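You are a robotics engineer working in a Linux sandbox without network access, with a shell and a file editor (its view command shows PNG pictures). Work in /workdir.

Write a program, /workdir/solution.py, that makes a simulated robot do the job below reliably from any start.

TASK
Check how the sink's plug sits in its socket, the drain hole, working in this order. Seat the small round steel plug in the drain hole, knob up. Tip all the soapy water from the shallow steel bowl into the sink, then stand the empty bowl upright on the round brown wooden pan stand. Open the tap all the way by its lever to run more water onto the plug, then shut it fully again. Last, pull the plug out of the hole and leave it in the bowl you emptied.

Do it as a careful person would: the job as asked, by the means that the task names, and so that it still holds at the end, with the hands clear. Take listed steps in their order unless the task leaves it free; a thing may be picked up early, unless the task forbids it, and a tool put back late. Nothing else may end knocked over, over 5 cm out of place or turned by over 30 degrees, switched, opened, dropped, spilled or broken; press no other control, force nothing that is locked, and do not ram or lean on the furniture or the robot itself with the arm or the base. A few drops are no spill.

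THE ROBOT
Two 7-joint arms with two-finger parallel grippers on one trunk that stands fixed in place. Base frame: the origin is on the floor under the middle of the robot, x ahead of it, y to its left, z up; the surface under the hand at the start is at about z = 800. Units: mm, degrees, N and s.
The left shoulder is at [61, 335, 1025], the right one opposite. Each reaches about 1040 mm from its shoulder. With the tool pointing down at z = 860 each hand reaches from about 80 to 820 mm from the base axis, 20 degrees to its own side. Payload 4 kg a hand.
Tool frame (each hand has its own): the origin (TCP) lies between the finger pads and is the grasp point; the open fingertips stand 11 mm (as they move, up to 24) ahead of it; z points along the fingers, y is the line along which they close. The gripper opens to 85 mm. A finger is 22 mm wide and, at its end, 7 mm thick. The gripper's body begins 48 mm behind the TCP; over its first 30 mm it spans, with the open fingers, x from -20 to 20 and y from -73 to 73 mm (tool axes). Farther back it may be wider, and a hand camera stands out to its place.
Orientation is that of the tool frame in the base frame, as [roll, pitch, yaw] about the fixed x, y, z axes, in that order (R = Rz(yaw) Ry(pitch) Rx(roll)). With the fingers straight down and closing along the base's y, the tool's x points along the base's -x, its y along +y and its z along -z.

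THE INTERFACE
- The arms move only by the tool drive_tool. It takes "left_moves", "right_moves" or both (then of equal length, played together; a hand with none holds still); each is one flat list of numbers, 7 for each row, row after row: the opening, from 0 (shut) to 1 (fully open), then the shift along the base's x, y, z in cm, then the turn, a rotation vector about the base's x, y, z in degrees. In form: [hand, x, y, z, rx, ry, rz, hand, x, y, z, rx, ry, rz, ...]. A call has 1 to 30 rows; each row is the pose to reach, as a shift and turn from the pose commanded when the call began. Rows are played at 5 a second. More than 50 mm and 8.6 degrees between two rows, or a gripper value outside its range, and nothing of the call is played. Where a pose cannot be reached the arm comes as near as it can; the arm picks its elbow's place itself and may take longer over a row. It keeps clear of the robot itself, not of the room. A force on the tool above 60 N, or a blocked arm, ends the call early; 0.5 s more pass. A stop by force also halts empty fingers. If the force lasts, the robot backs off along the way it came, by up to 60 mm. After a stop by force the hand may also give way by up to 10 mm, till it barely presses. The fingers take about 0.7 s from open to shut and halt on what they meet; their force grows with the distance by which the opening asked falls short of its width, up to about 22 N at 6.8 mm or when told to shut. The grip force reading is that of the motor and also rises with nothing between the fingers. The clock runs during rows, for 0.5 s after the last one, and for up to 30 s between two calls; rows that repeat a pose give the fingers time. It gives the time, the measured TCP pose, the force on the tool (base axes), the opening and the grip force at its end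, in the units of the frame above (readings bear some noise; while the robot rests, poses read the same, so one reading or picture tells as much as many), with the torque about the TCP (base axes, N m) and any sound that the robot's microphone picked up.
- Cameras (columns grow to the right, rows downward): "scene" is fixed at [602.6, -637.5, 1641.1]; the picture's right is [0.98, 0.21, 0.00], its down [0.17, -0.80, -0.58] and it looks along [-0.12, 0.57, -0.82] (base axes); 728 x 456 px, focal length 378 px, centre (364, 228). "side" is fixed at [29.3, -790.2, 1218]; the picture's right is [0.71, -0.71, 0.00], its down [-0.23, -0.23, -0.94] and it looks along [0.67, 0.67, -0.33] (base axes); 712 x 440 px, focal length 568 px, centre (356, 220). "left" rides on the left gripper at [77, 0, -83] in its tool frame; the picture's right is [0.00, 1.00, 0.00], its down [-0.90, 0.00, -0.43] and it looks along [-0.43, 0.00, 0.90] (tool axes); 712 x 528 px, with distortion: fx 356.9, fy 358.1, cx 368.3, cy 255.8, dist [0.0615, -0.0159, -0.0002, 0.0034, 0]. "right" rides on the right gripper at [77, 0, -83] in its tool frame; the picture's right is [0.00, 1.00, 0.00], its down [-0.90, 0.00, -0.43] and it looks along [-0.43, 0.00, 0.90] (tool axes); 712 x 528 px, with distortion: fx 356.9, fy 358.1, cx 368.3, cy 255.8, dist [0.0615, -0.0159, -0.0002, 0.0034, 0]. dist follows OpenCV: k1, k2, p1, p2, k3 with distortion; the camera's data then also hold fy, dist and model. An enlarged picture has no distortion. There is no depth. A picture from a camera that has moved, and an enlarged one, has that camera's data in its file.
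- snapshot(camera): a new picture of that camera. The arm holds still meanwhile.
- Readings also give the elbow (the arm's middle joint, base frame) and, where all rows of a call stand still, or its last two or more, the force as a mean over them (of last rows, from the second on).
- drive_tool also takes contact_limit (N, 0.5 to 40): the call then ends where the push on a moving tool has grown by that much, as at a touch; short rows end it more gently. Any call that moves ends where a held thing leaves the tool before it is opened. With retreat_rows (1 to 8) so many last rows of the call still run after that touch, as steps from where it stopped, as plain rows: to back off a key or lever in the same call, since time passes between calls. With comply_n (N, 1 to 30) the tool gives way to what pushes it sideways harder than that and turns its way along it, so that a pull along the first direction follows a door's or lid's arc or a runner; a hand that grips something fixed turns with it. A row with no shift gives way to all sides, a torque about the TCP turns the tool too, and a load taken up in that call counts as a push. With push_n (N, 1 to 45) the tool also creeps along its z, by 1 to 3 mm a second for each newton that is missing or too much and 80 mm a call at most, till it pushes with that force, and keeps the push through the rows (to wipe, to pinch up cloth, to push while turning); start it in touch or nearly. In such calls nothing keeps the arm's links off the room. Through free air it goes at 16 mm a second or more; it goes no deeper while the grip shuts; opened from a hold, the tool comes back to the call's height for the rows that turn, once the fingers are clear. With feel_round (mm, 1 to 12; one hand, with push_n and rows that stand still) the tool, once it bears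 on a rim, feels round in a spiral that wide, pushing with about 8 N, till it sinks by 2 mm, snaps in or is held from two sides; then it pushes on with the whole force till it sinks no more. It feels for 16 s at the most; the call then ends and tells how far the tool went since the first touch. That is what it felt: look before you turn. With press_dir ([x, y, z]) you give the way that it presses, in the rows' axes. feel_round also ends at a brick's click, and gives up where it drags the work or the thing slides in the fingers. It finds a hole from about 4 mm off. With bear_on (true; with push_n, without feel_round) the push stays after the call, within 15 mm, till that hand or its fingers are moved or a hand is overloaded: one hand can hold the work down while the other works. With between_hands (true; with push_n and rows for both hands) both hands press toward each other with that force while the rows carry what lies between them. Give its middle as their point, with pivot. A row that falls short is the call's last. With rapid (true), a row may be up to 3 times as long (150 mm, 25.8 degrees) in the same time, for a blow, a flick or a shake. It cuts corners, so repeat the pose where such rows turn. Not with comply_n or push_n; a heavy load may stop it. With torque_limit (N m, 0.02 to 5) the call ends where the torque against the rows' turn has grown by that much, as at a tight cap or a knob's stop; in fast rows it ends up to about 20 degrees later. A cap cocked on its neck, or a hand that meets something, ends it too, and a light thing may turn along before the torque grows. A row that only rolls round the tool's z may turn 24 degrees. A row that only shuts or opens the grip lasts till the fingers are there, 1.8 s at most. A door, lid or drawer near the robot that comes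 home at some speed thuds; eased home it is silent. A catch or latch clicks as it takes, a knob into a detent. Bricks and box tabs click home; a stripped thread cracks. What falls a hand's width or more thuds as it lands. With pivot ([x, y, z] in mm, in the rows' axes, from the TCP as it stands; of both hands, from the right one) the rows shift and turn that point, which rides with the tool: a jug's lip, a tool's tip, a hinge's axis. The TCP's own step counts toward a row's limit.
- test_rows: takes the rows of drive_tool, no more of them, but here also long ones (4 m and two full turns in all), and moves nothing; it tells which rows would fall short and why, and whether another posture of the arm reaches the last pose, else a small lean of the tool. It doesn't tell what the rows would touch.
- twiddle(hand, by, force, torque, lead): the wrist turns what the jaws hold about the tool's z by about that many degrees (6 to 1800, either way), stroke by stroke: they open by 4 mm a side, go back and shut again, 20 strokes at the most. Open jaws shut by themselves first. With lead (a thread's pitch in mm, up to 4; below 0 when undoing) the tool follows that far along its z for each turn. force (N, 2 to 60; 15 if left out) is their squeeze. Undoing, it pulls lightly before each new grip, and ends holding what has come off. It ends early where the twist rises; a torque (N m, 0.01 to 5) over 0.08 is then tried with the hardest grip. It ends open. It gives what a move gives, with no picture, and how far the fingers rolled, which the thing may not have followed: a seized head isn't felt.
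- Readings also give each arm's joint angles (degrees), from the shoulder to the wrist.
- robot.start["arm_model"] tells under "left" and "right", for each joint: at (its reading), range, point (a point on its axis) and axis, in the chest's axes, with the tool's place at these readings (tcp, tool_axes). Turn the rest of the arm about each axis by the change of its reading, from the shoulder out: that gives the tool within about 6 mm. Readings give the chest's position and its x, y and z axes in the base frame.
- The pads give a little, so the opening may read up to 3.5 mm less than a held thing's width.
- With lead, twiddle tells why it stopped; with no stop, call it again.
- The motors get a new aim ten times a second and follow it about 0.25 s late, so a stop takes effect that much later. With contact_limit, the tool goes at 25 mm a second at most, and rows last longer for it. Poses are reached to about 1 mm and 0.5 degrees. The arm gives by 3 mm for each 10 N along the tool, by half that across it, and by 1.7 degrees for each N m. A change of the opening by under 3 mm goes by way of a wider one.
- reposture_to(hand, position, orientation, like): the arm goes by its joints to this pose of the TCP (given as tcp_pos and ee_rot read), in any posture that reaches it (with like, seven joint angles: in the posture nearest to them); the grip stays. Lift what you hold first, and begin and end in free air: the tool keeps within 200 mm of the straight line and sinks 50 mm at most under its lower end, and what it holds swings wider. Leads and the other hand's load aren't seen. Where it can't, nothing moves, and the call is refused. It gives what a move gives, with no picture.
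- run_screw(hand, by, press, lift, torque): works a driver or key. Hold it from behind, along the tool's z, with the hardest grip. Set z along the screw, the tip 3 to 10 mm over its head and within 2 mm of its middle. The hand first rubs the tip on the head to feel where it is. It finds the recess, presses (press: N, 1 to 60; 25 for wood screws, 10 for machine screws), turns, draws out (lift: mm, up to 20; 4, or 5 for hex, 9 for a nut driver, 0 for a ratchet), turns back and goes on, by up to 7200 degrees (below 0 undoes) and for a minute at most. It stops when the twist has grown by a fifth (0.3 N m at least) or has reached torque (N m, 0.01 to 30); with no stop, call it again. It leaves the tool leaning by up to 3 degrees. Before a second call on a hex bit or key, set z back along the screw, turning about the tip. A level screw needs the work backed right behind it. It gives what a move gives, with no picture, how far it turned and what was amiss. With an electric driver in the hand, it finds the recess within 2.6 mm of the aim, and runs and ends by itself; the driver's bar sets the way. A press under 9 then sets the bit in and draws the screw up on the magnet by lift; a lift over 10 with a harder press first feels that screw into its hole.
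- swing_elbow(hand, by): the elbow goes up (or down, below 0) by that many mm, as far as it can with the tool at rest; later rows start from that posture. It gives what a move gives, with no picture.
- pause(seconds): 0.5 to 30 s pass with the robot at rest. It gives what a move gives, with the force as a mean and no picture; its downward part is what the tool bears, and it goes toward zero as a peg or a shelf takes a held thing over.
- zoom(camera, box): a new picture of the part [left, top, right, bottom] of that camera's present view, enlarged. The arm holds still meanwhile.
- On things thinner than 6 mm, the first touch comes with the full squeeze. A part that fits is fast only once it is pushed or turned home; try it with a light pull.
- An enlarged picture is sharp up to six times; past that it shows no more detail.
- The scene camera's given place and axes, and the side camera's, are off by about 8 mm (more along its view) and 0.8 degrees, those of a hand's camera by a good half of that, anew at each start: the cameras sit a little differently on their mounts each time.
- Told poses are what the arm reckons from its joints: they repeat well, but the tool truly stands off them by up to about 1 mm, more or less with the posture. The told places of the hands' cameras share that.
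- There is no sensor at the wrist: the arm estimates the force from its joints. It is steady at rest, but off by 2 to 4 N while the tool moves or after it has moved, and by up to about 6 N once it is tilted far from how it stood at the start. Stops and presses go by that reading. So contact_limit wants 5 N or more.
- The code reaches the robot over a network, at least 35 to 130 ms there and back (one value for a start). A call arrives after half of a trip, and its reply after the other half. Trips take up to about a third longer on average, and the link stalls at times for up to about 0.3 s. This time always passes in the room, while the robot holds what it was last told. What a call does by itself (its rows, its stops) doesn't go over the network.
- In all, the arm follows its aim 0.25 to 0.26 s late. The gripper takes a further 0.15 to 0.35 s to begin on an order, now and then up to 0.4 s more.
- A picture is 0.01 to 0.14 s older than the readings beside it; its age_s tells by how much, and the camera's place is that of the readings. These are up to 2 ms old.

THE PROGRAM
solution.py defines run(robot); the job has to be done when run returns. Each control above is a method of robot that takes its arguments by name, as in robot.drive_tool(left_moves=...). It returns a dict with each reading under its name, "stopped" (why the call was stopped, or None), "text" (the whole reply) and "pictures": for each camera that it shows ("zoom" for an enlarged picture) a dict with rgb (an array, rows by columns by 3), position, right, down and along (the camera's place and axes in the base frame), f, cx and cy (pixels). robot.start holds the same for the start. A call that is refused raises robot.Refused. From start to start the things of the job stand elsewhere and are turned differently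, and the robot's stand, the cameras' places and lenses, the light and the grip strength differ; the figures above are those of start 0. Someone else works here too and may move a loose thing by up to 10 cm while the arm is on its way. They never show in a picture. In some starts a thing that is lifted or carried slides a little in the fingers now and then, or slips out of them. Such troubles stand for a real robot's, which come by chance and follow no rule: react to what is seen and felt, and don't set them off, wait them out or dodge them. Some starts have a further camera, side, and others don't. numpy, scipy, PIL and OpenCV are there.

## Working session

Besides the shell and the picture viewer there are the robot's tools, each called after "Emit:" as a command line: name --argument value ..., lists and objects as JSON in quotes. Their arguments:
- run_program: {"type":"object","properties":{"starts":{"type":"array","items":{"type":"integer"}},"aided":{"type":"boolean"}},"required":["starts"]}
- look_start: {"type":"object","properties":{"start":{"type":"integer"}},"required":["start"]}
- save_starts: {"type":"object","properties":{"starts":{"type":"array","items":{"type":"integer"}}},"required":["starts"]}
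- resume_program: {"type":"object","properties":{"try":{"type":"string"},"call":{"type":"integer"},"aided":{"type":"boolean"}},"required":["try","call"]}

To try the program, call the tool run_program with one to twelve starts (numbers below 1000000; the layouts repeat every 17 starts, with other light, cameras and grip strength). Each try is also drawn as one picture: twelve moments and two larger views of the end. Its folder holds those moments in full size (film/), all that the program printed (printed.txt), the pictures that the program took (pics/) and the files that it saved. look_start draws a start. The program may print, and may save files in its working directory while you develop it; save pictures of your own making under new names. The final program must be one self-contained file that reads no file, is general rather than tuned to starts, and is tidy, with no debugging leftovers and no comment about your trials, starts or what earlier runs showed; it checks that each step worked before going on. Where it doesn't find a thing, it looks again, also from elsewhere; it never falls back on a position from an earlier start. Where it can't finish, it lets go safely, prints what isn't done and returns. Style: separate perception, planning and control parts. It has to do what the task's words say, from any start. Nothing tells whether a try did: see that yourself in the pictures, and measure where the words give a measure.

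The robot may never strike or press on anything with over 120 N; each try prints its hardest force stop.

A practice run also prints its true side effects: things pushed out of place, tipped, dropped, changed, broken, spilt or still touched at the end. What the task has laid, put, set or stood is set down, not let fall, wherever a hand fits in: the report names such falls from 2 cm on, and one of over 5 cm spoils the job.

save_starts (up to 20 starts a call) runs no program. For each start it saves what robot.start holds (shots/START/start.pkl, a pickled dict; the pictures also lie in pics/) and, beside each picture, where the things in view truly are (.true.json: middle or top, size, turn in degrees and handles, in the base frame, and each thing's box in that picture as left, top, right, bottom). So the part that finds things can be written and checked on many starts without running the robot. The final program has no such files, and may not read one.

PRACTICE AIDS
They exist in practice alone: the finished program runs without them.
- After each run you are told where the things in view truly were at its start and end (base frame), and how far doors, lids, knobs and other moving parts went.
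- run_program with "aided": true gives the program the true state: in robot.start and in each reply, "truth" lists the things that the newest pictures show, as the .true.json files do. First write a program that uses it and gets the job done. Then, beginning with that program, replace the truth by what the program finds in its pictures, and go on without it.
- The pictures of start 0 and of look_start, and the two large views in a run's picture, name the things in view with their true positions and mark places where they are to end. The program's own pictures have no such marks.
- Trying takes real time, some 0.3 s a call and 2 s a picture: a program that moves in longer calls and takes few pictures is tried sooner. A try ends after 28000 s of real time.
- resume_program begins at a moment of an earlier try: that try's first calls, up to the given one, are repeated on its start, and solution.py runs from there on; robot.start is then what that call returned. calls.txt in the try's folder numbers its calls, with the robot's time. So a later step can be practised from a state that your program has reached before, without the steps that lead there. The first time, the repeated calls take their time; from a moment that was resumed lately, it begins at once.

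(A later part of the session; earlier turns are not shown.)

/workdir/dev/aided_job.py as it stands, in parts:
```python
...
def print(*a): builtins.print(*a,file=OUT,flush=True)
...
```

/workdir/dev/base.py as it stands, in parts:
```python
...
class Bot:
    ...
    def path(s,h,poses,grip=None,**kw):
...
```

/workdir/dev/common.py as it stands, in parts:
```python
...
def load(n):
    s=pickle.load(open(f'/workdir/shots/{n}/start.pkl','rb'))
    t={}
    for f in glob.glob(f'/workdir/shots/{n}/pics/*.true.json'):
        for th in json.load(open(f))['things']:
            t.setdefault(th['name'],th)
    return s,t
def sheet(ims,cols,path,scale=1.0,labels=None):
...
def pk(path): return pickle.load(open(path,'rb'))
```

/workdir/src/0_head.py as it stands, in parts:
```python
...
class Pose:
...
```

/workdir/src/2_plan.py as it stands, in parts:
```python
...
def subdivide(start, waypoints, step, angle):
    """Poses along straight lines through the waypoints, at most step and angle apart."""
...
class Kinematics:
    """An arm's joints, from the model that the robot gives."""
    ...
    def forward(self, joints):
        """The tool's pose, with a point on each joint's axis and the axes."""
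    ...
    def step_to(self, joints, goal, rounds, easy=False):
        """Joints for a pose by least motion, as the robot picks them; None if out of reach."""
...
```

```bash
cd /workdir; cat src/3_control.py dev/aided_job.py; cat dev/common.py dev/v.py
```

```text
# ======================================================================================
# Control
# ======================================================================================

FULL_OPENING = 85.0
ROWS_PER_SECOND, MAX_ROWS = 5, 30


class Link:
    """The robot, with its latest readings."""

    def __init__(self, robot):
        self.robot = robot
        self.readings = dict(robot.start)

    def call(self, tool, **arguments):
        try:
            reply = getattr(self.robot, tool)(**arguments)
        except self.robot.Refused as refusal:
            raise Trouble(f"{tool} was refused: {refusal}") from refusal
        self.readings.update(reply)
        return reply


class Arm:
    """Smooth moves, guarded moves and the grip of one arm."""

    def __init__(self, link, hand):
        self.link, self.hand = link, hand
        self.side = 1.0 if hand == "left" else -1.0
        self.model = Kinematics(link.robot.start, hand)
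        self.opening = min(self.width, FULL_OPENING)

    def _read(self, name):
        return np.array(self.link.readings[f"{self.hand}_{name}"], float)

    @property
    def pose(self):
        return Pose(self._read("tcp_pos"),
                    Rotation.from_euler("xyz", self._read("ee_rot"), degrees=True).as_matrix())

    @property
    def joints(self):
        return self._read("joint angles")

    @property
    def width(self):
        return float(self._read("grip_width"))

    @property
    def force(self):
        return self._read("wrist_force")

    def play(self, poses, **options):
        """One row for each pose. Returns why the robot stopped early, or None."""
        for first in range(0, len(poses), MAX_ROWS):
            start, rows = self.pose, []
            for pose in poses[first:first + MAX_ROWS]:
                rows += [self.opening / FULL_OPENING, *((pose.p - start.p) / 10.0),
                         *turn_between(start.R, pose.R)]
            reply = self.link.call("drive_tool", **{f"{self.hand}_moves": [float(v) for v in rows]}, **options)
            if reply["stopped"]:
                return reply["stopped"]
        return None

    def glide(self, waypoints, speed=200.0, turn_rate=38.0):
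        """Move through waypoints, easing in and out. Returns why it stopped early, or None."""
        poses = [self.pose, *waypoints]
        spans = [max(length(b.p - a.p) / speed, length(turn_between(a.R, b.R)) / turn_rate, 1e-3)
                 for a, b in zip(poses, poses[1:])]
        marks = np.r_[0.0, np.cumsum(spans)]
        count = max(2, int(np.ceil(marks[-1] * ROWS_PER_SECOND * np.pi / 2)))
        rows = []
        for moment in marks[-1] * (1.0 - np.cos(np.linspace(0.0, np.pi, count + 1)[1:])) / 2.0:
            k = min(int(np.searchsorted(marks, moment)), len(spans)) - 1
            rows.append(poses[k].towards(poses[k + 1], (moment - marks[k]) / spans[k]))
        return self.play(rows + rows[-1:])

    def press(self, waypoints, force):
        """Creep through waypoints until something pushes back. True if it did."""
        return self.play(subdivide(self.pose, waypoints, 3.0, 2.0), contact_limit=force) is not None

    def grip(self, opening):
        self.opening = opening
        self.play([self.pose])

    def reposture(self, pose, joints):
        angles = Rotation.from_matrix(pose.R).as_euler("xyz", degrees=True)
        reply = self.link.call("reposture_to", hand=self.hand, position=pose.p.tolist(),
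                               orientation=angles.tolist(), like=joints.tolist())
        return reply["stopped"]

    def wait(self, seconds):
        self.link.call("pause", seconds=seconds)

import pickle, time
class Job:
    def __init__(s, robot):
        s.link=Link(robot); s.arms={h:Arm(s.link,h) for h in('left','right')}; s.T={}; s.n=0; s.note(robot.start)
        s.sink=Pose(np.array(s.T['kitchen sink plug hole']['top']),np.eye(3)); s.room=Room(s.sink); s.plan=Planner(s.arms,s.room); s.log=[]; s.was={}
        s.log.append(('start',robot.start['pictures'],{k:v for k,v in robot.start.items() if k!='pictures'},dict(s.T)))
    def note(s,o):
        for th in o.get('truth',[]): s.T[th['name']]=th
    def see(s,cam,tag,held=None,arm=None):
        o=s.link.call('snapshot',camera=cam); s.note(o); s.log.append((tag,o['pictures'],{k:v for k,v in s.link.readings.items() if k not in('pictures','arm_model','truth')},dict(s.T)))
        for nm,key in (('plug','plug'),('bowl','steel bowl of soapy water'),('stand','wooden pan stand')):
            if key not in s.T: continue
            c=np.array(s.T[key]['centre'])
            if nm==held:
                a=arm or s.arms[cam]; loc=a.pose.to_local(c)
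                big=length(loc-getattr(s,'loc',loc))>2.5 and 'shut' not in tag; s.loc=loc
                print(f"  {'>>' if big else '..'} {tag} t={s.link.readings['clock']} {nm} in hand {np.round(loc)} tilt {s.T[key]['tilt']} w {a.width} F {a.force}")
            elif nm in s.was and length(c-s.was[nm])>3: print(f"  !! {tag} t={s.link.readings['clock']} {nm} moved {s.was[nm]} -> {c} tilt {s.T[key]['tilt']}")
            s.was[nm]=c
    def foot(s,key): t=s.T[key]; return np.array(t['centre'][:2]+[t['foot_top_z'][0]])
    def go(s,arm,way,**kw):
        r=arm.glide(way,**kw)
        if r: print('  !! STOP',s.link.readings['clock'],r[:150])
        if length(arm.pose.p-way[-1].p)>5: print('  !! short',arm.pose.p,way[-1].p,arm.joints)
    def ready(s,arm):
        pose=camera_over(s.sink.to_world([-70,arm.side*290,SINK_DEPTH]),440,-arm.side*5)
        q=arm.model.easy_posture(pose); ok=s.plan.joint_way_is_clear(arm,q)
        if not ok: print('  !! joint way not clear',arm.hand,np.round(s.plan.margins(arm,np.linspace(arm.joints,q,25))))
        arm.reposture(pose,q)
    def pick(s,arm,opts,way,ignore=(),tag=''):
        t=time.time(); o=s.plan.choose(arm,opts,way,ignore)
        print(tag,'chosen',o,'score',None if o is None else round(s.plan.rate(arm,way(o),ignore),1),'cpu',round(time.time()-t,1))
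        if o is None: raise Trouble(tag)
        return o
    def sink_way(s,arm,hd):
        g=knob_grip(s.sink.p,hd); back=-turn(z=hd)[:,0]
        return [g.shifted(back*85+UP*205),g.shifted(back*45+UP*90),g.raised(35),g]
    def run(s):
        L,R=s.arms['left'],s.arms['right']; B='steel bowl of soapy water'; S='wooden pan stand'
        for a in (L,R):
            s.ready(a); s.see(a.hand,'survey')
        for a in (L,R):
            p=camera_over(s.sink.to_world([0,0,100]),330,-a.side*55,lean=60); p=p.shifted(UP*max(0,1000-p.p[2]))
            print('calib',a.hand,np.round(p.p),s.plan.rate(a,[p]))
            home=a.pose; s.go(a,[p]); s.see(a.hand,'calib'); s.go(a,[home])
        if 'washing-up liquid' in s.T: s.room.put('bottle',s.foot('washing-up liquid'),BOTTLE_R,BOTTLE_H)
        s.room.put('bowl',s.foot(B),BOWL_R,BOWL_H)
        a=L; hs=bearing(s.sink.p-a.model.shoulder)-5
        for attempt in range(3):
            a.opening=44.; hd=0
            for k in range(4):
                foot=s.foot('plug')
                hd=s.pick(a,headings_near(hd),lambda h:[knob_grip(foot,h).raised(70),knob_grip(foot,h),knob_grip(foot,h).raised(30),*s.sink_way(a,hs)],tag='plug')
                s.go(a,[knob_grip(foot,hd).raised(70)]); s.see('left','plug_hover')
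                if length(s.foot('plug')-foot)<3: break
            s.go(a,[knob_grip(foot,hd).raised(12)],speed=80); s.see('left','plug_near'); s.go(a,[knob_grip(foot,hd)],speed=40); s.see('left','plug_at')
            a.grip(0); s.see('left','plug_shut','plug')
            s.go(a,[knob_grip(foot,hd).raised(30)],speed=60); s.see('left','plug_lift','plug')
            w=s.sink_way(a,hs)
            for k,p in enumerate(w[:3]):
                if a.width>10: s.go(a,[p],speed=150); s.see('left',f'plug_carry{k}','plug')
            if a.width>10: break
            print('  !! lost plug',s.T['plug']); a.opening=44.; s.go(a,[a.pose.raised(60)]); s.see('left','plug_lost')
            if s.foot('plug')[2]<790: raise Trouble('plug in sink')
        s.go(a,[w[3].raised(8)],speed=40); s.see('left','plug_low','plug')
        print('press',a.press([w[3].raised(-8)],8)); s.see('left','plug_seat','plug'); a.grip(44.)
        s.go(a,[w[2]],speed=60); s.see('left','seated_near'); s.go(a,[w[1]]); s.see('left','seated'); s.go(a,[w[0]]); s.ready(a)
        s.see('left','watch')
        a=R; G=rim_grip(a.side); s.see('right','survey2'); hd=75.
        for attempt in range(3):
            a.opening=36.
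            for k in range(4):
                rim=s.foot(B)+UP*BOWL_H
                hd,hp=s.pick(a,[(h,p) for h in headings_near(hd,75) for p in (105,120)],lambda o:[(bowl_frame(rim,o[0])@G).raised(90),bowl_frame(rim,o[0])@G,(bowl_frame(rim,o[0])@G).raised(20),*[f@G for f in pour_frames(s.sink,a.side,o[1])]],ignore=('bowl',),tag='bowl')
                g=bowl_frame(rim,hd)@G
                s.go(a,[g.raised(90)]); s.see('right','bowl_hover')
                if length(s.foot(B)+UP*BOWL_H-rim)<3: break
            s.go(a,[g.raised(45)],speed=80); s.see('right','bowl_near'); s.go(a,[g],speed=50); s.see('right','bowl_at')
            a.grip(0); s.see('right','bowl_shut','bowl')
            Gs=G.turned(turn(x=a.side*5),G.p)
            s.go(a,[(bowl_frame(rim,hd)@Gs).raised(20)],speed=20,turn_rate=5); s.see('right','bowl_lift','bowl')
            if s.foot(B)[2]>805: break
            print('  !! lost bowl',s.T[B]); a.grip(36.); s.go(a,[g.raised(90)]); s.see('right','bowl_lost')
        F=pour_frames(s.sink,a.side,hp)
        s.go(a,[F[0]@Gs],speed=110,turn_rate=20); s.see('right','bowl_carry','bowl'); s.see('left','bowl_carry_w','bowl',a)
        s.go(a,[f@Gs for f in F[1:4]],turn_rate=14); s.see('right','pour1','bowl')
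        s.go(a,[f@Gs for f in F[4:]],turn_rate=18); a.wait(2); s.see('right','pour2','bowl')
        Gs=G.turned(turn(x=a.side*3),G.p)
        s.go(a,[f@Gs for f in F[-2::-1]]); s.see('right','poured','bowl'); s.see('left','poured_w','bowl',a)
        hd=20.
        for k in range(4):
            top=s.foot(S)+UP*(STAND_H+BOWL_H)
            hd=s.pick(a,headings_near(hd,75),lambda h:[(bowl_frame(top,h)@Gs).raised(40),bowl_frame(top,h)@Gs],ignore=('bowl',),tag='stand')
            g=bowl_frame(top,hd)@Gs
            if k==0:
                for sh in (0.4,0.7):
                    s.go(a,[(F[0]@Gs).towards(g.raised(40),sh).raised(20)],speed=150); s.see('right','to_stand','bowl')
            s.go(a,[g.raised(40)],speed=150); s.see('right','over_stand','bowl'); s.see('left','over_stand_w','bowl',a); s.see('scene','over_stand_s','bowl',a)
            if length(s.foot(S)+UP*(STAND_H+BOWL_H)-top)<3: break
        s.go(a,[g.raised(10)],speed=50); s.see('right','bowl_low','bowl'); print('press',a.press([g.raised(-12)],6)); s.see('right','bowl_down','bowl'); a.grip(36.)
        s.go(a,[g.raised(90)],speed=80); s.see('right','bowl_stood'); s.room.put('bowl',s.foot(B),BOWL_R,BOWL_H)
        s.ready(a); s.see('right','survey3')
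        def lw(h): g=lever_grip(s.sink,h,0); return [g.shifted(-g.R[:,2]*110),g,lever_grip(s.sink,h,20),lever_grip(s.sink,h,45)]
        hd=s.pick(a,[25,30,35,40,20],lw,tag='lever'); w=lw(hd); a.opening=40.
        s.go(a,[w[0]]); s.see('right','lever_far'); s.see('left','tap_off'); s.go(a,[w[1]],speed=80); s.see('right','lever_at'); a.grip(0)
        def st(tag): s.see('right',tag); print(' ',tag,'lever',s.T['tap lever']['now'],'hand',round(-turn_between(w[1].R,a.pose.R)[1],1),'F',a.force,'w',a.width)
        st('lever_shut')
        s.go(a,[lever_grip(s.sink,hd,x) for x in (10,20,30,38)],turn_rate=30); st('lever38')
        print('press',a.press([lever_grip(s.sink,hd,x) for x in (44,52)],15)); st('lever_open'); s.see('left','tap_on')
        s.go(a,[lever_grip(s.sink,hd,x) for x in (30,20,10,0)],turn_rate=30); st('lever0')
        print('press',a.press([lever_grip(s.sink,hd,x) for x in (-6,-12)],15)); st('lever_closed'); a.grip(40.); s.go(a,[w[0]],speed=80); st('lever_done'); s.see('left','tap_off2')
        s.ready(a); s.see('right','survey4')
        hs=bearing(s.sink.p-a.model.shoulder)+5; w=s.sink_way(a,hs); print('unplug',s.plan.rate(a,w)); a.opening=44.
        s.go(a,w[:2]); s.see('right','wet_far'); s.go(a,[w[2]]); s.see('right','wet_near'); g=knob_grip(s.foot('plug'),hs)
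        s.go(a,[g],speed=40); a.grip(0); s.see('right','wet_shut','plug')
        for k,p in enumerate([w[2],w[1],w[0].raised(70)]): s.go(a,[p],speed=50 if k==0 else 150); s.see('right',f'wet_carry{k}','plug')
        if a.width<10: print('  !! lost plug',s.T['plug']); raise Trouble('lost')
        fl=s.foot(B)+UP*BOWL_FLOOR
        hd=s.pick(a,headings_near(10,60),lambda h:[knob_grip(fl,h).raised(85),knob_grip(fl,h)],ignore=('bowl',),tag='drop'); g=knob_grip(fl,hd)
        s.go(a,[g.raised(85)],speed=150); s.see('right','over_bowl','plug'); s.go(a,[g.raised(10)],speed=60); s.see('right','in_bowl_low','plug'); print('press',a.press([g.raised(-8)],6)); s.see('right','in_bowl','plug')
        a.grip(44.); s.go(a,[g.raised(90)],speed=100); s.see('right','done'); s.ready(a); s.see('right','survey5')
import builtins
OUT=open('out.txt','w')
def print(*a): builtins.print(*a,file=OUT,flush=True)
def run(robot):
    j=Job(robot)
    try: j.run()
    except Trouble as e: print('  !! TROUBLE',e); j.see('scene','trouble')
    finally:
        pickle.dump([(t,{c:{k:v for k,v in p.items() if k!='rgb'}|{'png':cv2.imencode('.png',p['rgb'])[1]} for c,p in P.items()},o,T) for t,P,o,T in j.log],open('log.pkl','wb'))
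import pickle, json, glob, os, numpy as np, cv2
def load(n):
    s=pickle.load(open(f'/workdir/shots/{n}/start.pkl','rb'))
    t={}
    for f in glob.glob(f'/workdir/shots/{n}/pics/*.true.json'):
        for th in json.load(open(f))['things']:
            t.setdefault(th['name'],th)
    return s,t
def sheet(ims,cols,path,scale=1.0,labels=None):
    ims=[cv2.resize(i,None,fx=scale,fy=scale,interpolation=cv2.INTER_AREA if scale<1 else cv2.INTER_CUBIC) for i in ims]
    h=max(i.shape[0] for i in ims); w=max(i.shape[1] for i in ims)
    rows=(len(ims)+cols-1)//cols
    out=np.zeros((rows*h,cols*w,3),np.uint8)
    for k,i in enumerate(ims):
        if i.ndim==2: i=np.dstack([i]*3)
        i=np.ascontiguousarray(i)
        if labels: cv2.putText(i,str(labels[k]),(4,16),0,0.55,(255,255,0),2)
        out[k//cols*h:k//cols*h+i.shape[0],k%cols*w:k%cols*w+i.shape[1]]=i
    cv2.imwrite(path,out[:,:,::-1])
def pk(path): return pickle.load(open(path,'rb'))
import sys
from common import *
d=glob.glob(f'/workdir/runs/{int(sys.argv[1]):03d}_*')[0]+'/'
cols=int(sys.argv[2]); w=int(sys.argv[3]); N=sys.argv[4:]
def f(n):
    i=cv2.imread(glob.glob(d+'pics/'+n+'*.png')[0])[:,:,::-1] if n[0].isdigit() else pk(d+n+'.pkl')[0]['rgb']
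    return cv2.resize(i,(w,int(w*i.shape[0]/i.shape[1])),interpolation=cv2.INTER_AREA)
sheet([f(n) for n in N],cols,'/workdir/view/a.png',1,N)
```

```bash
cd /workdir; for s in 1 2 3 5 6 7 8 9; do echo "== $s"; grep '!!\|>>\|chosen\|calib\|unplug' runs/008_start$s/out.txt | cut -c1-220; done
```

```text
== 1
calib left [ 462.  158. 1000.] 39.71872301143277
calib right [ 462. -158. 1000.] 40.31608065086561
plug chosen 135.0 score 31.6 cpu 0.5
bowl chosen None score None cpu 0.3
  !! TROUBLE bowl
== 2
calib left [ 512.  158. 1000.] 60.0
calib right [ 512. -158. 1000.] 60.0
plug chosen 75.0 score 38.6 cpu 0.7
bowl chosen (np.float64(75.0), 105) score 56.6 cpu 0.3
stand chosen 20.0 score 60.0 cpu 0.0
  !! short [ 790.9 -286.4  896. ] [ 796.10102344 -289.44832324  898.        ] [ 17.5  47.   25.9  75.8 -33.6  31.6  42.5]
  >> bowl_low t=117.4 bowl in hand [-15.  72.  26.] tilt 7 w 6.9 F [-10.7   1.3   2.9]
  >> bowl_down t=118.8 bowl in hand [-10.  73.  29.] tilt 9 w 5.3 F [-8.5 -0.1  0.7]
  !! bowl_stood t=123.6 bowl moved [ 824. -366.  851.] -> [ 815. -366.  842.] tilt 0
lever chosen 40 score 55.1 cpu 0.1
unplug 36.93987865376598
drop chosen 10.0 score 60.0 cpu 0.0
== 3
calib left [ 612.  158. 1000.] -inf
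  !! STOP 19.0 stopped in row 10 (left hand): the arm was blocked (upper arm on something outside); the commanded pose is now the measured one
  !! short [ 614.1  203.9 1044.9] [ 612.23934975  158.18260188 1000.        ] [-33.5  21.3 -40.  106.1 -39.4  24.2  68.2]
calib right [ 612. -158. 1000.] 60.0
plug chosen 60.0 score 33.0 cpu 0.8
bowl chosen (np.float64(75.0), 105) score 56.7 cpu 0.3
stand chosen 20.0 score 60.0 cpu 0.0
  !! bowl_stood t=117.4 bowl moved [ 705. -409.  845.] -> [ 706. -408.  842.] tilt 0
lever chosen 40 score 55.1 cpu 0.1
unplug 36.939880925556245
drop chosen 10.0 score 60.0 cpu 0.1
  >> over_bowl t=168.7 plug in hand [-13.   0.  29.] tilt 0 w 20.0 F [-2.8  2.8  0.4]
== 5
calib left [ 462.  158. 1000.] 39.08605529132767
calib right [ 462. -158. 1000.] 39.826324166743866
plug chosen 0.0 score 38.1 cpu 0.7
bowl chosen None score None cpu 0.2
  !! TROUBLE bowl
== 6
calib left [ 562.  158. 1000.] 56.94209098830154
  !! STOP 20.2 stopped in row 10 (left hand): the arm was blocked (upper arm on something outside); the commanded pose is now the measured one
  !! short [ 562.3  188.7 1032.6] [ 562.23934975  158.18260188 1000.        ] [-40.5  18.7 -44.4 117.1 -64.4  24.2  98.6]
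calib right [ 562. -158. 1000.] 60.0
plug chosen 45.0 score 38.0 cpu 0.7
bowl chosen (np.float64(75.0), 105) score 54.8 cpu 0.4
  >> bowl_lift t=77.7 bowl in hand [-17.  70.  32.] tilt 4 w 6.4 F [ 2.2 -0.5 -6.2]
  >> bowl_carry t=83.2 bowl in hand [-22.  69.  51.] tilt 2 w 6.4 F [ 1.5 -0.8 -4.2]
  >> pour1 t=89.9 bowl in hand [-17.  73.  49.] tilt 48 w 5.6 F [ 0.7 -0.6 -1.1]
stand chosen 20.0 score 60.0 cpu 0.0
  !! short [ 781.  -296.5  877.9] [ 779.10102344 -299.44832324  868.        ] [ 12.8  46.   17.9  80.4 -28.7  24.6  42.2]
  >> bowl_low t=111.3 bowl in hand [-16.  75.  46.] tilt 4 w 5.6 F [-0.5 -0.1  9.3]
  !! bowl_stood t=116.2 bowl moved [ 817. -372.  845.] -> [ 815. -371.  842.] tilt 0
lever chosen 40 score 55.1 cpu 0.1
unplug 36.93987300824858
drop chosen 10.0 score 60.0 cpu 0.1
== 7
calib left [ 512.  158. 1000.] 60.0
calib right [ 512. -158. 1000.] 60.0
plug chosen 0.0 score 36.2 cpu 0.7
bowl chosen (np.float64(75.0), 105) score 56.5 cpu 0.3
  >> bowl_lift t=79.3 bowl in hand [-15.  71.  33.] tilt 5 w 5.6 F [ 0.7 -2.7 -8. ]
  !! lost bowl {'name': 'steel bowl of soapy water', 'centre': [478.0, -351.0, 841.0], 'size': [164.0, 164.0, 59.0], 'yaw': -90.0, 'tilt': 5, 'foot_top_z': [803.0, 879.0]}
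  !! bowl_lost t=82.7 bowl moved [ 478. -351.  841.] -> [ 477. -349.  829.] tilt 0
bowl chosen (np.float64(75.0), 105) score 55.3 cpu 0.3
  >> bowl_lift t=93.6 bowl in hand [-17.  70.  34.] tilt 4 w 6.3 F [-1.1 -4.  -6.7]
  !! lost bowl {'name': 'steel bowl of soapy water', 'centre': [474.0, -347.0, 842.0], 'size': [164.0, 164.0, 59.0], 'yaw': -90.0, 'tilt': 4, 'foot_top_z': [804.0, 881.0]}
  !! bowl_lost t=97.0 bowl moved [ 474. -347.  842.] -> [ 475. -346.  829.] tilt 0
bowl chosen (np.float64(90.0), 105) score 56.5 cpu 0.3
stand chosen 20.0 score 60.0 cpu 0.0
lever chosen 40 score 55.1 cpu 0.1
unplug 36.93988053101424
drop chosen 10.0 score 60.0 cpu 0.1
== 8
calib left [ 562.  158. 1000.] 55.937578993970334
  !! STOP 18.9 stopped in row 11 (left hand): the arm was blocked (upper arm on something outside); the commanded pose is now the measured one
  !! short [ 562.4  184.3 1034. ] [ 562.23934975  158.18260188 1000.        ] [-42.9  19.8 -47.9 117.5 -65.3  22.9 101.4]
calib right [ 562. -158. 1000.] 60.0
plug chosen 90.0 score 38.9 cpu 0.6
bowl chosen (np.float64(75.0), 105) score 54.7 cpu 0.4
  >> bowl_lift t=84.0 bowl in hand [-14.  72.  31.] tilt 2 w 5.7 F [-0.5 -0.4 -4.6]
  >> bowl_carry t=89.9 bowl in hand [-16.  71.  32.] tilt 2 w 6.0 F [-1.   0.6 -4.6]
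  >> pour1 t=96.7 bowl in hand [-9. 73. 29.] tilt 48 w 5.2 F [-0.7  0.4 -1.3]
stand chosen 20.0 score 60.0 cpu 0.0
lever chosen 40 score 55.0 cpu 0.1
unplug 36.93987237081265
  >> wet_carry1 t=169.1 plug in hand [-12.  -0.  26.] tilt 1 w 20.0 F [ 0.2 -0.1 -0.6]
drop chosen 10.0 score 60.0 cpu 0.0
  >> over_bowl t=176.3 plug in hand [-15.  -0.  30.] tilt 0 w 20.0 F [-0.5 -2.1  0.6]
== 9
calib left [ 512.  158. 1000.] 60.0
calib right [ 512. -158. 1000.] 60.0
plug chosen 60.0 score 38.0 cpu 0.8
bowl chosen None score None cpu 0.3
  !! TROUBLE bowl
```

```bash
cd /workdir; cat > dev/lg.py <<'E'
import sys,pickle,numpy as np,cv2,glob
sys.path.insert(0,'/workdir')
from common import *
def log(run,start):
    L=pk(f'/workdir/runs/{run:03d}_start{start}/log.pkl')
    for t,P,o,T in L:
        for p in P.values():
            if 'png' in p and 'rgb' not in p: p['rgb']=cv2.imdecode(p['png'],1)
    return L
E
cat src/0_head.py src/2_plan.py src/3_control.py > dev/lib.py
cd dev; python - <<'E'
from lg import *
from lib import *
for s in (6,8,3):
    L=log(8,s)
    st=L[0][2]
    last=None
    for t,P,o,T in L:
        n=T.get('tap spout',{}).get('now')
        if n!=last: print(s,t,list(P),n); last=n
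    K=Kinematics(st,'left')
    sink=Pose(np.array(L[0][3]['kitchen sink plug hole']['top']),np.eye(3))
    for t,P,o,T in L[:5]:
        q=np.array(o['left_joint angles']); tool,pts,ax=K.forward(q)
        print(t,list(P),q,o['left_elbow'],np.round(pts[3]),np.round(pts[1]),o['left_tcp_pos'],o['chest position'])
print(L[0][3].keys())
print(L[0][3]['tap spout'])
E
```

```text
6 start ['scene', 'right', 'left', 'side'] 0.0
6 watch ['left'] -14.6
start ['scene', 'right', 'left', 'side'] [ 14.1  19.3 -22.3  74.9   7.2  87.2 144.3] [194.2, 302.0, 1423.0] [ 194.  302. 1423.] [  61.  335. 1025.] [445.4, 113.8, 1098.0] [-0.0, 0.0, 1024.6]
survey ['left'] [ 4.6  9.4  1.1 85.7 -0.9 59.7  2. ] [129.0, 330.0, 1439.8] [ 129.  330. 1440.] [  60.  335. 1025.] [573.1, 292.9, 1132.0] [-0.0, 0.0, 1024.6]
survey ['right'] [ 4.6  9.4  1.1 85.6 -0.9 59.7  2. ] [129.0, 330.0, 1439.8] [ 129.  330. 1440.] [  60.  335. 1025.] [573.1, 292.8, 1132.1] [-0.0, 0.0, 1024.6]
calib ['left'] [-40.5  18.7 -44.4 117.1 -64.4  24.2  98.6] [154.9, 421.0, 1425.1] [ 155.  420. 1425.] [  57.  334. 1025.] [562.3, 188.7, 1032.6] [-0.0, 0.0, 1024.6]
calib ['right'] [ 2.6  9.6 -1.3 85.4 -0.1 59.9  1.1] [129.8, 332.1, 1439.8] [ 130.  332. 1439.] [  60.  335. 1025.] [573.0, 293.0, 1132.2] [-0.0, 0.0, 1024.6]
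8 start ['scene', 'right', 'left', 'side'] 0.0
start ['scene', 'right', 'left', 'side'] [ 27.9  11.5 -13.9  77.    2.9  91.7 138.5] [135.0, 296.0, 1436.9] [ 136.  296. 1438.] [  63.  335. 1025.] [367.4, 83.6, 1138.2] [0.0, 0.1, 1024.9]
survey ['left'] [ 4.5  9.6  1.  85.2 -1.  60.3  1.9] [130.1, 330.0, 1439.9] [ 131.  330. 1440.] [  60.  335. 1025.] [572.6, 292.7, 1132.6] [0.0, 0.1, 1024.9]
survey ['right'] [ 4.5  9.6  1.  85.2 -1.  60.3  1.9] [130.1, 330.0, 1439.9] [ 131.  330. 1440.] [  60.  335. 1025.] [572.6, 292.5, 1132.5] [0.0, 0.1, 1024.9]
calib ['left'] [-42.9  19.8 -47.9 117.5 -65.3  22.9 101.4] [155.9, 429.9, 1422.0] [ 156.  430. 1422.] [  56.  334. 1025.] [562.4, 184.3, 1034.0] [-0.0, -1.2, 1024.8]
calib ['right'] [ 1.4  9.6 -2.6 85.4 -0.1 59.9  1.4] [130.3, 334.0, 1439.9] [ 130.  334. 1440.] [  60.  335. 1025.] [572.7, 293.8, 1132.1] [0.1, -0.1, 1024.7]
3 start ['scene', 'right', 'left', 'side'] 0.0
start ['scene', 'right', 'left', 'side'] [ 26.4  22.7 -11.4  66.    4.4  91.7 143.2] [207.2, 263.0, 1413.0] [ 207.  263. 1413.] [  62.  335. 1025.] [454.7, 69.7, 1113.9] [-0.1, 0.1, 1024.7]
survey ['left'] [ 2.9 16.5 -0.5 76.4 -0.7 62.1  1.9] [178.9, 328.9, 1428.2] [ 180.  329. 1428.] [  60.  335. 1025.] [622.7, 292.6, 1132.1] [-0.1, 0.1, 1024.7]
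survey ['right'] [ 2.9 16.5 -0.5 76.4 -0.7 62.1  1.9] [178.9, 328.9, 1428.2] [ 180.  329. 1428.] [  60.  335. 1025.] [622.7, 292.4, 1132.0] [-0.1, 0.1, 1024.7]
calib ['left'] [-33.5  21.3 -40.  106.1 -39.4  24.2  68.2] [181.0, 418.0, 1418.0] [ 181.  418. 1418.] [  57.  335. 1025.] [614.1, 203.9, 1044.9] [-0.1, 0.1, 1024.7]
calib ['right'] [ 5.2 16.3  2.6 76.6 -1.8 62.   2.7] [179.0, 325.1, 1428.1] [ 178.  325. 1429.] [  60.  335. 1025.] [622.6, 292.1, 1131.9] [-0.1, 0.1, 1024.7]
dict_keys(['plug', 'kitchen sink plug hole', 'steel bowl of soapy water', 'sink bowl', 'wooden pan stand', 'tap lever', 'tap spout'])
{'name': 'tap spout', 'centre': [850.0, 0.0, 1072.0], 'handles': [[738.0, 0.0, 1035.0]], 'moves': 'turns', 'axis': [0.0, 0.0, 1.0], 'pivot': [928.0, 0.0, 892.0], 'now': 0.0, 'shut_open': [0.0, 60.0]}
```

```bash
cd /workdir/dev; python - <<'E'
from lg import *
L=log(8,6)
ims=[];lab=[]
for t,P,o,T in L[1:20]:
    for c,p in P.items(): ims.append(p['rgb']); lab.append(t+' '+c)
sheet(ims,5,'/workdir/view/a.png',0.42,lab)
for t,P,o,T in L[1:20]: print(t,o['left_tcp_pos'],o['left_joint angles'],o['left_wrist_force'])
E
sed -n 1,40p ../runs/008_start6/calls.txt | cut -c1-200
```

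```text
survey [573.1, 292.9, 1132.0] [4.6, 9.4, 1.1, 85.7, -0.9, 59.7, 2.0] [0.3, -1.6, 1.7]
survey [573.1, 292.8, 1132.1] [4.6, 9.4, 1.1, 85.6, -0.9, 59.7, 2.0] [0.3, -0.5, 1.6]
calib [562.3, 188.7, 1032.6] [-40.5, 18.7, -44.4, 117.1, -64.4, 24.2, 98.6] [2.3, 0.6, 3.8]
calib [573.0, 293.0, 1132.2] [2.6, 9.6, -1.3, 85.4, -0.1, 59.9, 1.1] [1.4, -0.9, 1.6]
plug_hover [453.4, 305.2, 907.9] [62.8, 22.0, 42.4, 129.6, 44.7, 26.9, -108.1] [0.5, -2.6, 1.0]
plug_near [453.8, 306.3, 849.4] [63.4, 34.4, 46.4, 132.9, 47.2, 12.9, -116.0] [0.9, -0.8, 0.4]
plug_at [453.7, 305.1, 837.8] [64.8, 37.8, 48.4, 133.6, 47.7, 9.3, -117.6] [0.0, -1.2, 0.3]
plug_shut [453.6, 305.2, 837.9] [64.8, 37.8, 48.4, 133.6, 47.7, 9.3, -117.6] [0.1, -1.4, 0.7]
plug_lift [453.8, 305.7, 867.9] [63.2, 30.3, 45.2, 132.0, 46.1, 17.3, -113.2] [0.4, -1.3, 0.3]
plug_carry0 [596.8, 50.5, 872.9] [53.0, 39.2, 42.0, 110.2, 86.0, -29.0, -89.1] [1.5, -0.2, 3.3]
plug_carry1 [630.3, 28.7, 758.0] [50.6, 57.0, 39.7, 104.0, 64.4, -33.5, -75.3] [1.1, 0.1, 2.9]
plug_carry2 [668.3, 3.2, 702.1] [48.3, 66.1, 37.2, 93.2, 63.1, -31.7, -78.8] [1.3, -0.4, 2.5]
plug_low [668.5, 3.7, 676.4] [48.0, 69.2, 36.9, 92.2, 59.0, -32.8, -75.4] [1.5, -1.0, 2.9]
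plug_seat [668.0, 3.5, 667.8] [48.6, 70.6, 37.4, 92.2, 56.6, -33.1, -74.7] [0.8, 0.0, 4.5]
seated_near [667.3, 3.5, 702.9] [48.3, 65.9, 37.0, 93.7, 62.1, -31.6, -77.6] [1.1, -0.3, 2.4]
seated [630.3, 28.0, 757.7] [50.4, 56.9, 39.5, 103.6, 65.5, -33.4, -75.8] [1.6, -1.3, 2.0]
watch [572.8, 292.2, 1132.7] [0.6, 9.8, -3.7, 85.0, 0.2, 60.4, 1.0] [0.8, -1.0, 1.8]
survey2 [572.8, 292.2, 1132.7] [0.6, 9.8, -3.7, 85.0, 0.2, 60.4, 1.0] [0.8, -1.0, 1.8]
bowl_hover [573.0, 292.5, 1132.4] [0.6, 9.8, -3.7, 85.0, 0.2, 60.4, 1.0] [1.0, -1.2, 1.5]
1 8.0 s reposture_to
2 8.0 s snapshot
3 16.3 s reposture_to
4 16.4 s snapshot
5 20.2 s drive_tool
6 20.3 s snapshot
7 23.4 s drive_tool
8 27.2 s drive_tool
9 27.2 s snapshot
10 31.1 s drive_tool
11 35.1 s drive_tool
12 35.1 s snapshot
13 37.1 s drive_tool
14 37.1 s snapshot
15 38.5 s drive_tool
16 38.5 s snapshot
17 39.9 s drive_tool
18 39.9 s snapshot
19 41.4 s drive_tool
20 41.5 s snapshot
21 45.6 s drive_tool
22 45.7 s snapshot
23 47.8 s drive_tool
24 47.9 s snapshot
25 49.4 s drive_tool
26 49.5 s snapshot
27 51.4 s drive_tool
28 51.4 s snapshot
29 53.3 s drive_tool
30 53.4 s snapshot
31 54.5 s drive_tool
32 56.2 s drive_tool
33 56.3 s snapshot
34 57.6 s drive_tool
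35 57.7 s snapshot
36 59.4 s drive_tool
37 65.1 s reposture_to
38 65.1 s snapshot
39 65.2 s snapshot
40 69.7 s drive_tool
```

View /workdir/view/a.png

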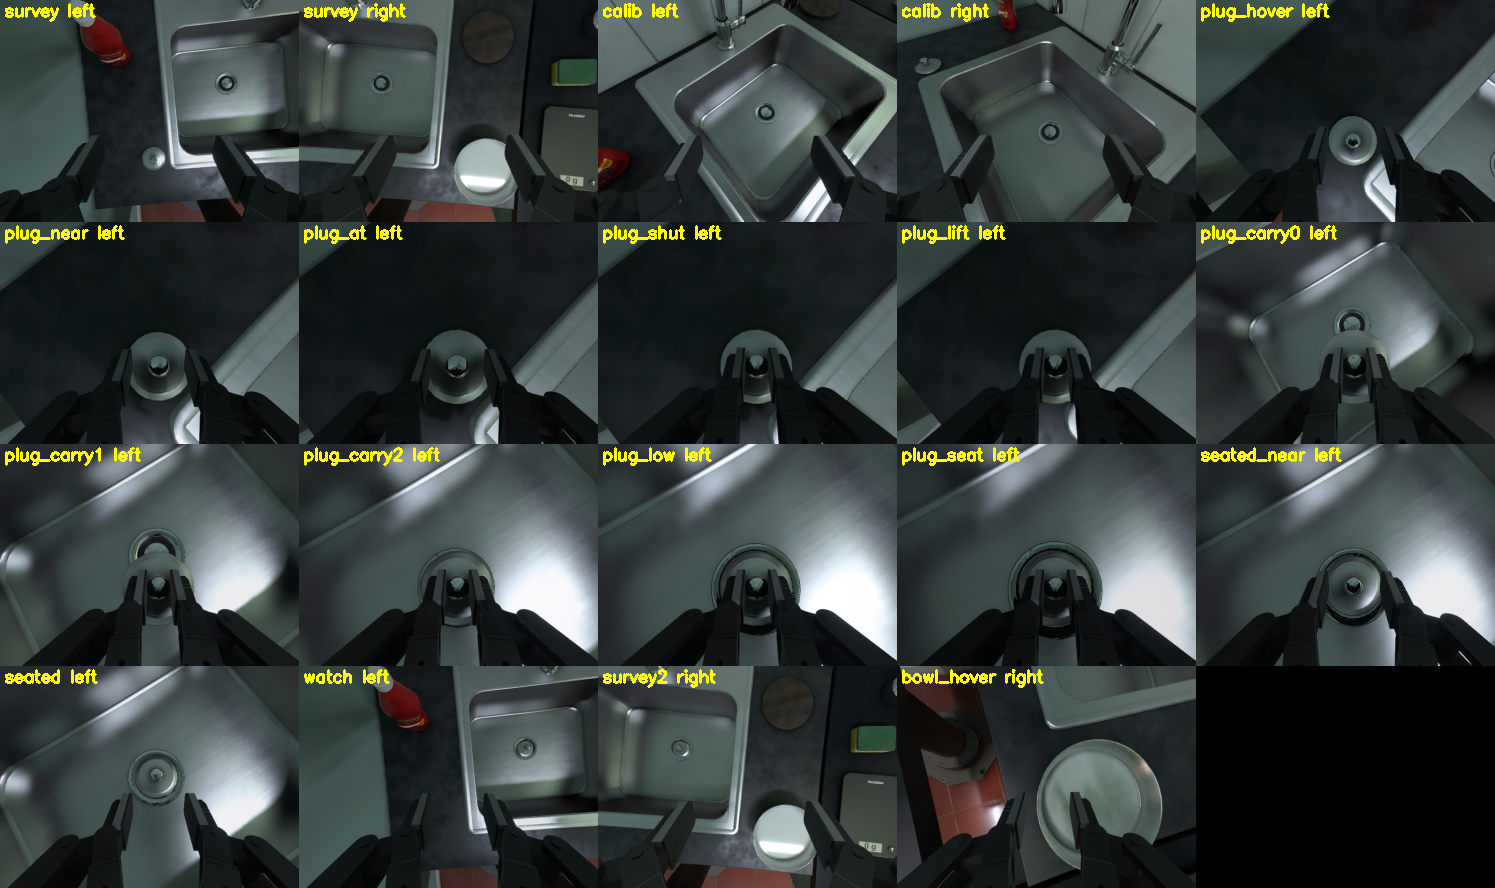

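```bash
cd /workdir/dev; python - <<'E'
from lg import *
from lib import *
np.set_printoptions(precision=1,suppress=True,linewidth=200)
def P_(o,h): return Pose(np.array(o[h+'_tcp_pos']),Rotation.from_euler('xyz',o[h+'_ee_rot'],degrees=True).as_matrix())
for s in (6,8,3,2,1):
    L=log(8,s); st=L[0][2]; K=Kinematics(st,'left')
    a,b=L[2][2],L[3][2]
    q=np.array(a['left_joint angles'])
    for p in subdivide(P_(a,'left'),[P_(b,'left')],10,2): q=K.step_to(q,p,8)
    print(s,'pred',q,K.forward(q)[1][3],'\n   true',np.array(b['left_joint angles']),b['left_elbow'])
print(K.low,K.high)
for n in range(17):
    s,t=load(n); d=np.array(t['kitchen sink plug hole']['top'])
    f=lambda k:np.array(t[k]['centre'])[:2] if k in t else np.array([np.nan]*2)
    print(n,d[0],'plug',f('plug'),'bowl',f('steel bowl of soapy water'),'stand',f('wooden pan stand'),'rel',f('wooden pan stand')-d[:2],'bottle',f('washing-up liquid')-d[:2])
E
```

```text
6 pred [-18.9  14.2 -16.6 117.8 -74.   33.4 105.6] [ 153.9  368.1 1433. ] 
   true [-40.5  18.7 -44.4 117.1 -64.4  24.2  98.6] [154.9, 421.0, 1425.1]
8 pred [-19.   14.3 -17.2 118.1 -75.9  33.2 108.7] [ 154.7  368.7 1433.1] 
   true [-42.9  19.8 -47.9 117.5 -65.3  22.9 101.4] [155.9, 429.9, 1422.0]
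3 pred [-25.7  19.1 -29.1 106.4 -48.4  27.3  75.6] [ 178.8  394.2 1423.3] 
   true [-33.5  21.3 -40.  106.1 -39.4  24.2  68.2] [181.0, 418.0, 1418.0]
2 pred [-10.6  19.1  -1.5 129.4 -94.3  51.  142.9] [ 194.   360.4 1422.7] 
   true [-12.2  19.1  -3.6 129.3 -94.2  50.2 142.9] [193.2, 363.9, 1422.0]
1 pred [  6.1  14.4  20.6 138.  -94.8  58.1 146.3] [ 166.9  324.1 1431.7] 
   true [  9.3  14.6  24.4 138.1 -94.7  59.2 146.1] [168.0, 318.1, 1431.0]
[-175. -126. -175.    2. -175. -117. -175.] [175. 126. 175. 145. 175. 117. 175.]
0 623.0 plug [605. 317.] bowl [ 480. -390.] stand [ 739. -367.] rel [ 116. -367.] bottle [nan nan]
1 573.0 plug [295. 402.] bowl [ 331. -368.] stand [ 684. -406.] rel [ 111. -406.] bottle [nan nan]
2 623.0 plug [445. 420.] bowl [ 528. -359.] stand [ 825. -363.] rel [ 202. -363.] bottle [nan nan]
3 723.0 plug [461. 455.] bowl [ 486. -415.] stand [ 704. -412.] rel [ -19. -412.] bottle [nan nan]
4 723.0 plug [523. 457.] bowl [ 609. -400.] stand [ 867. -385.] rel [ 144. -385.] bottle [nan nan]
5 573.0 plug [610. 327.] bowl [ 352. -386.] stand [ 742. -361.] rel [ 169. -361.] bottle [nan nan]
6 673.0 plug [458. 310.] bowl [ 450. -392.] stand [ 808. -373.] rel [ 135. -373.] bottle [nan nan]
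7 623.0 plug [533. 316.] bowl [ 480. -354.] stand [ 809. -424.] rel [ 186. -424.] bottle [nan nan]
8 673.0 plug [364. 405.] bowl [ 440. -408.] stand [ 669. -348.] rel [  -4. -348.] bottle [nan nan]
9 623.0 plug [457. 386.] bowl [ 391. -397.] stand [ 679. -416.] rel [  56. -416.] bottle [ 88. 390.]
10 623.0 plug [648. 378.] bowl [ 467. -398.] stand [ 706. -400.] rel [  83. -400.] bottle [nan nan]
11 573.0 plug [587. 414.] bowl [ 389. -348.] stand [ 686. -397.] rel [ 113. -397.] bottle [nan nan]
12 623.0 plug [508. 304.] bowl [ 441. -362.] stand [ 682. -425.] rel [  59. -425.] bottle [nan nan]
13 623.0 plug [621. 410.] bowl [ 466. -361.] stand [ 733. -393.] rel [ 110. -393.] bottle [nan nan]
14 723.0 plug [423. 407.] bowl [ 465. -361.] stand [ 743. -348.] rel [  20. -348.] bottle [nan nan]
15 673.0 plug [525. 388.] bowl [ 438. -353.] stand [ 682. -381.] rel [   9. -381.] bottle [nan nan]
16 623.0 plug [392. 357.] bowl [ 411. -404.] stand [ 747. -354.] rel [ 124. -354.] bottle [nan nan]
```

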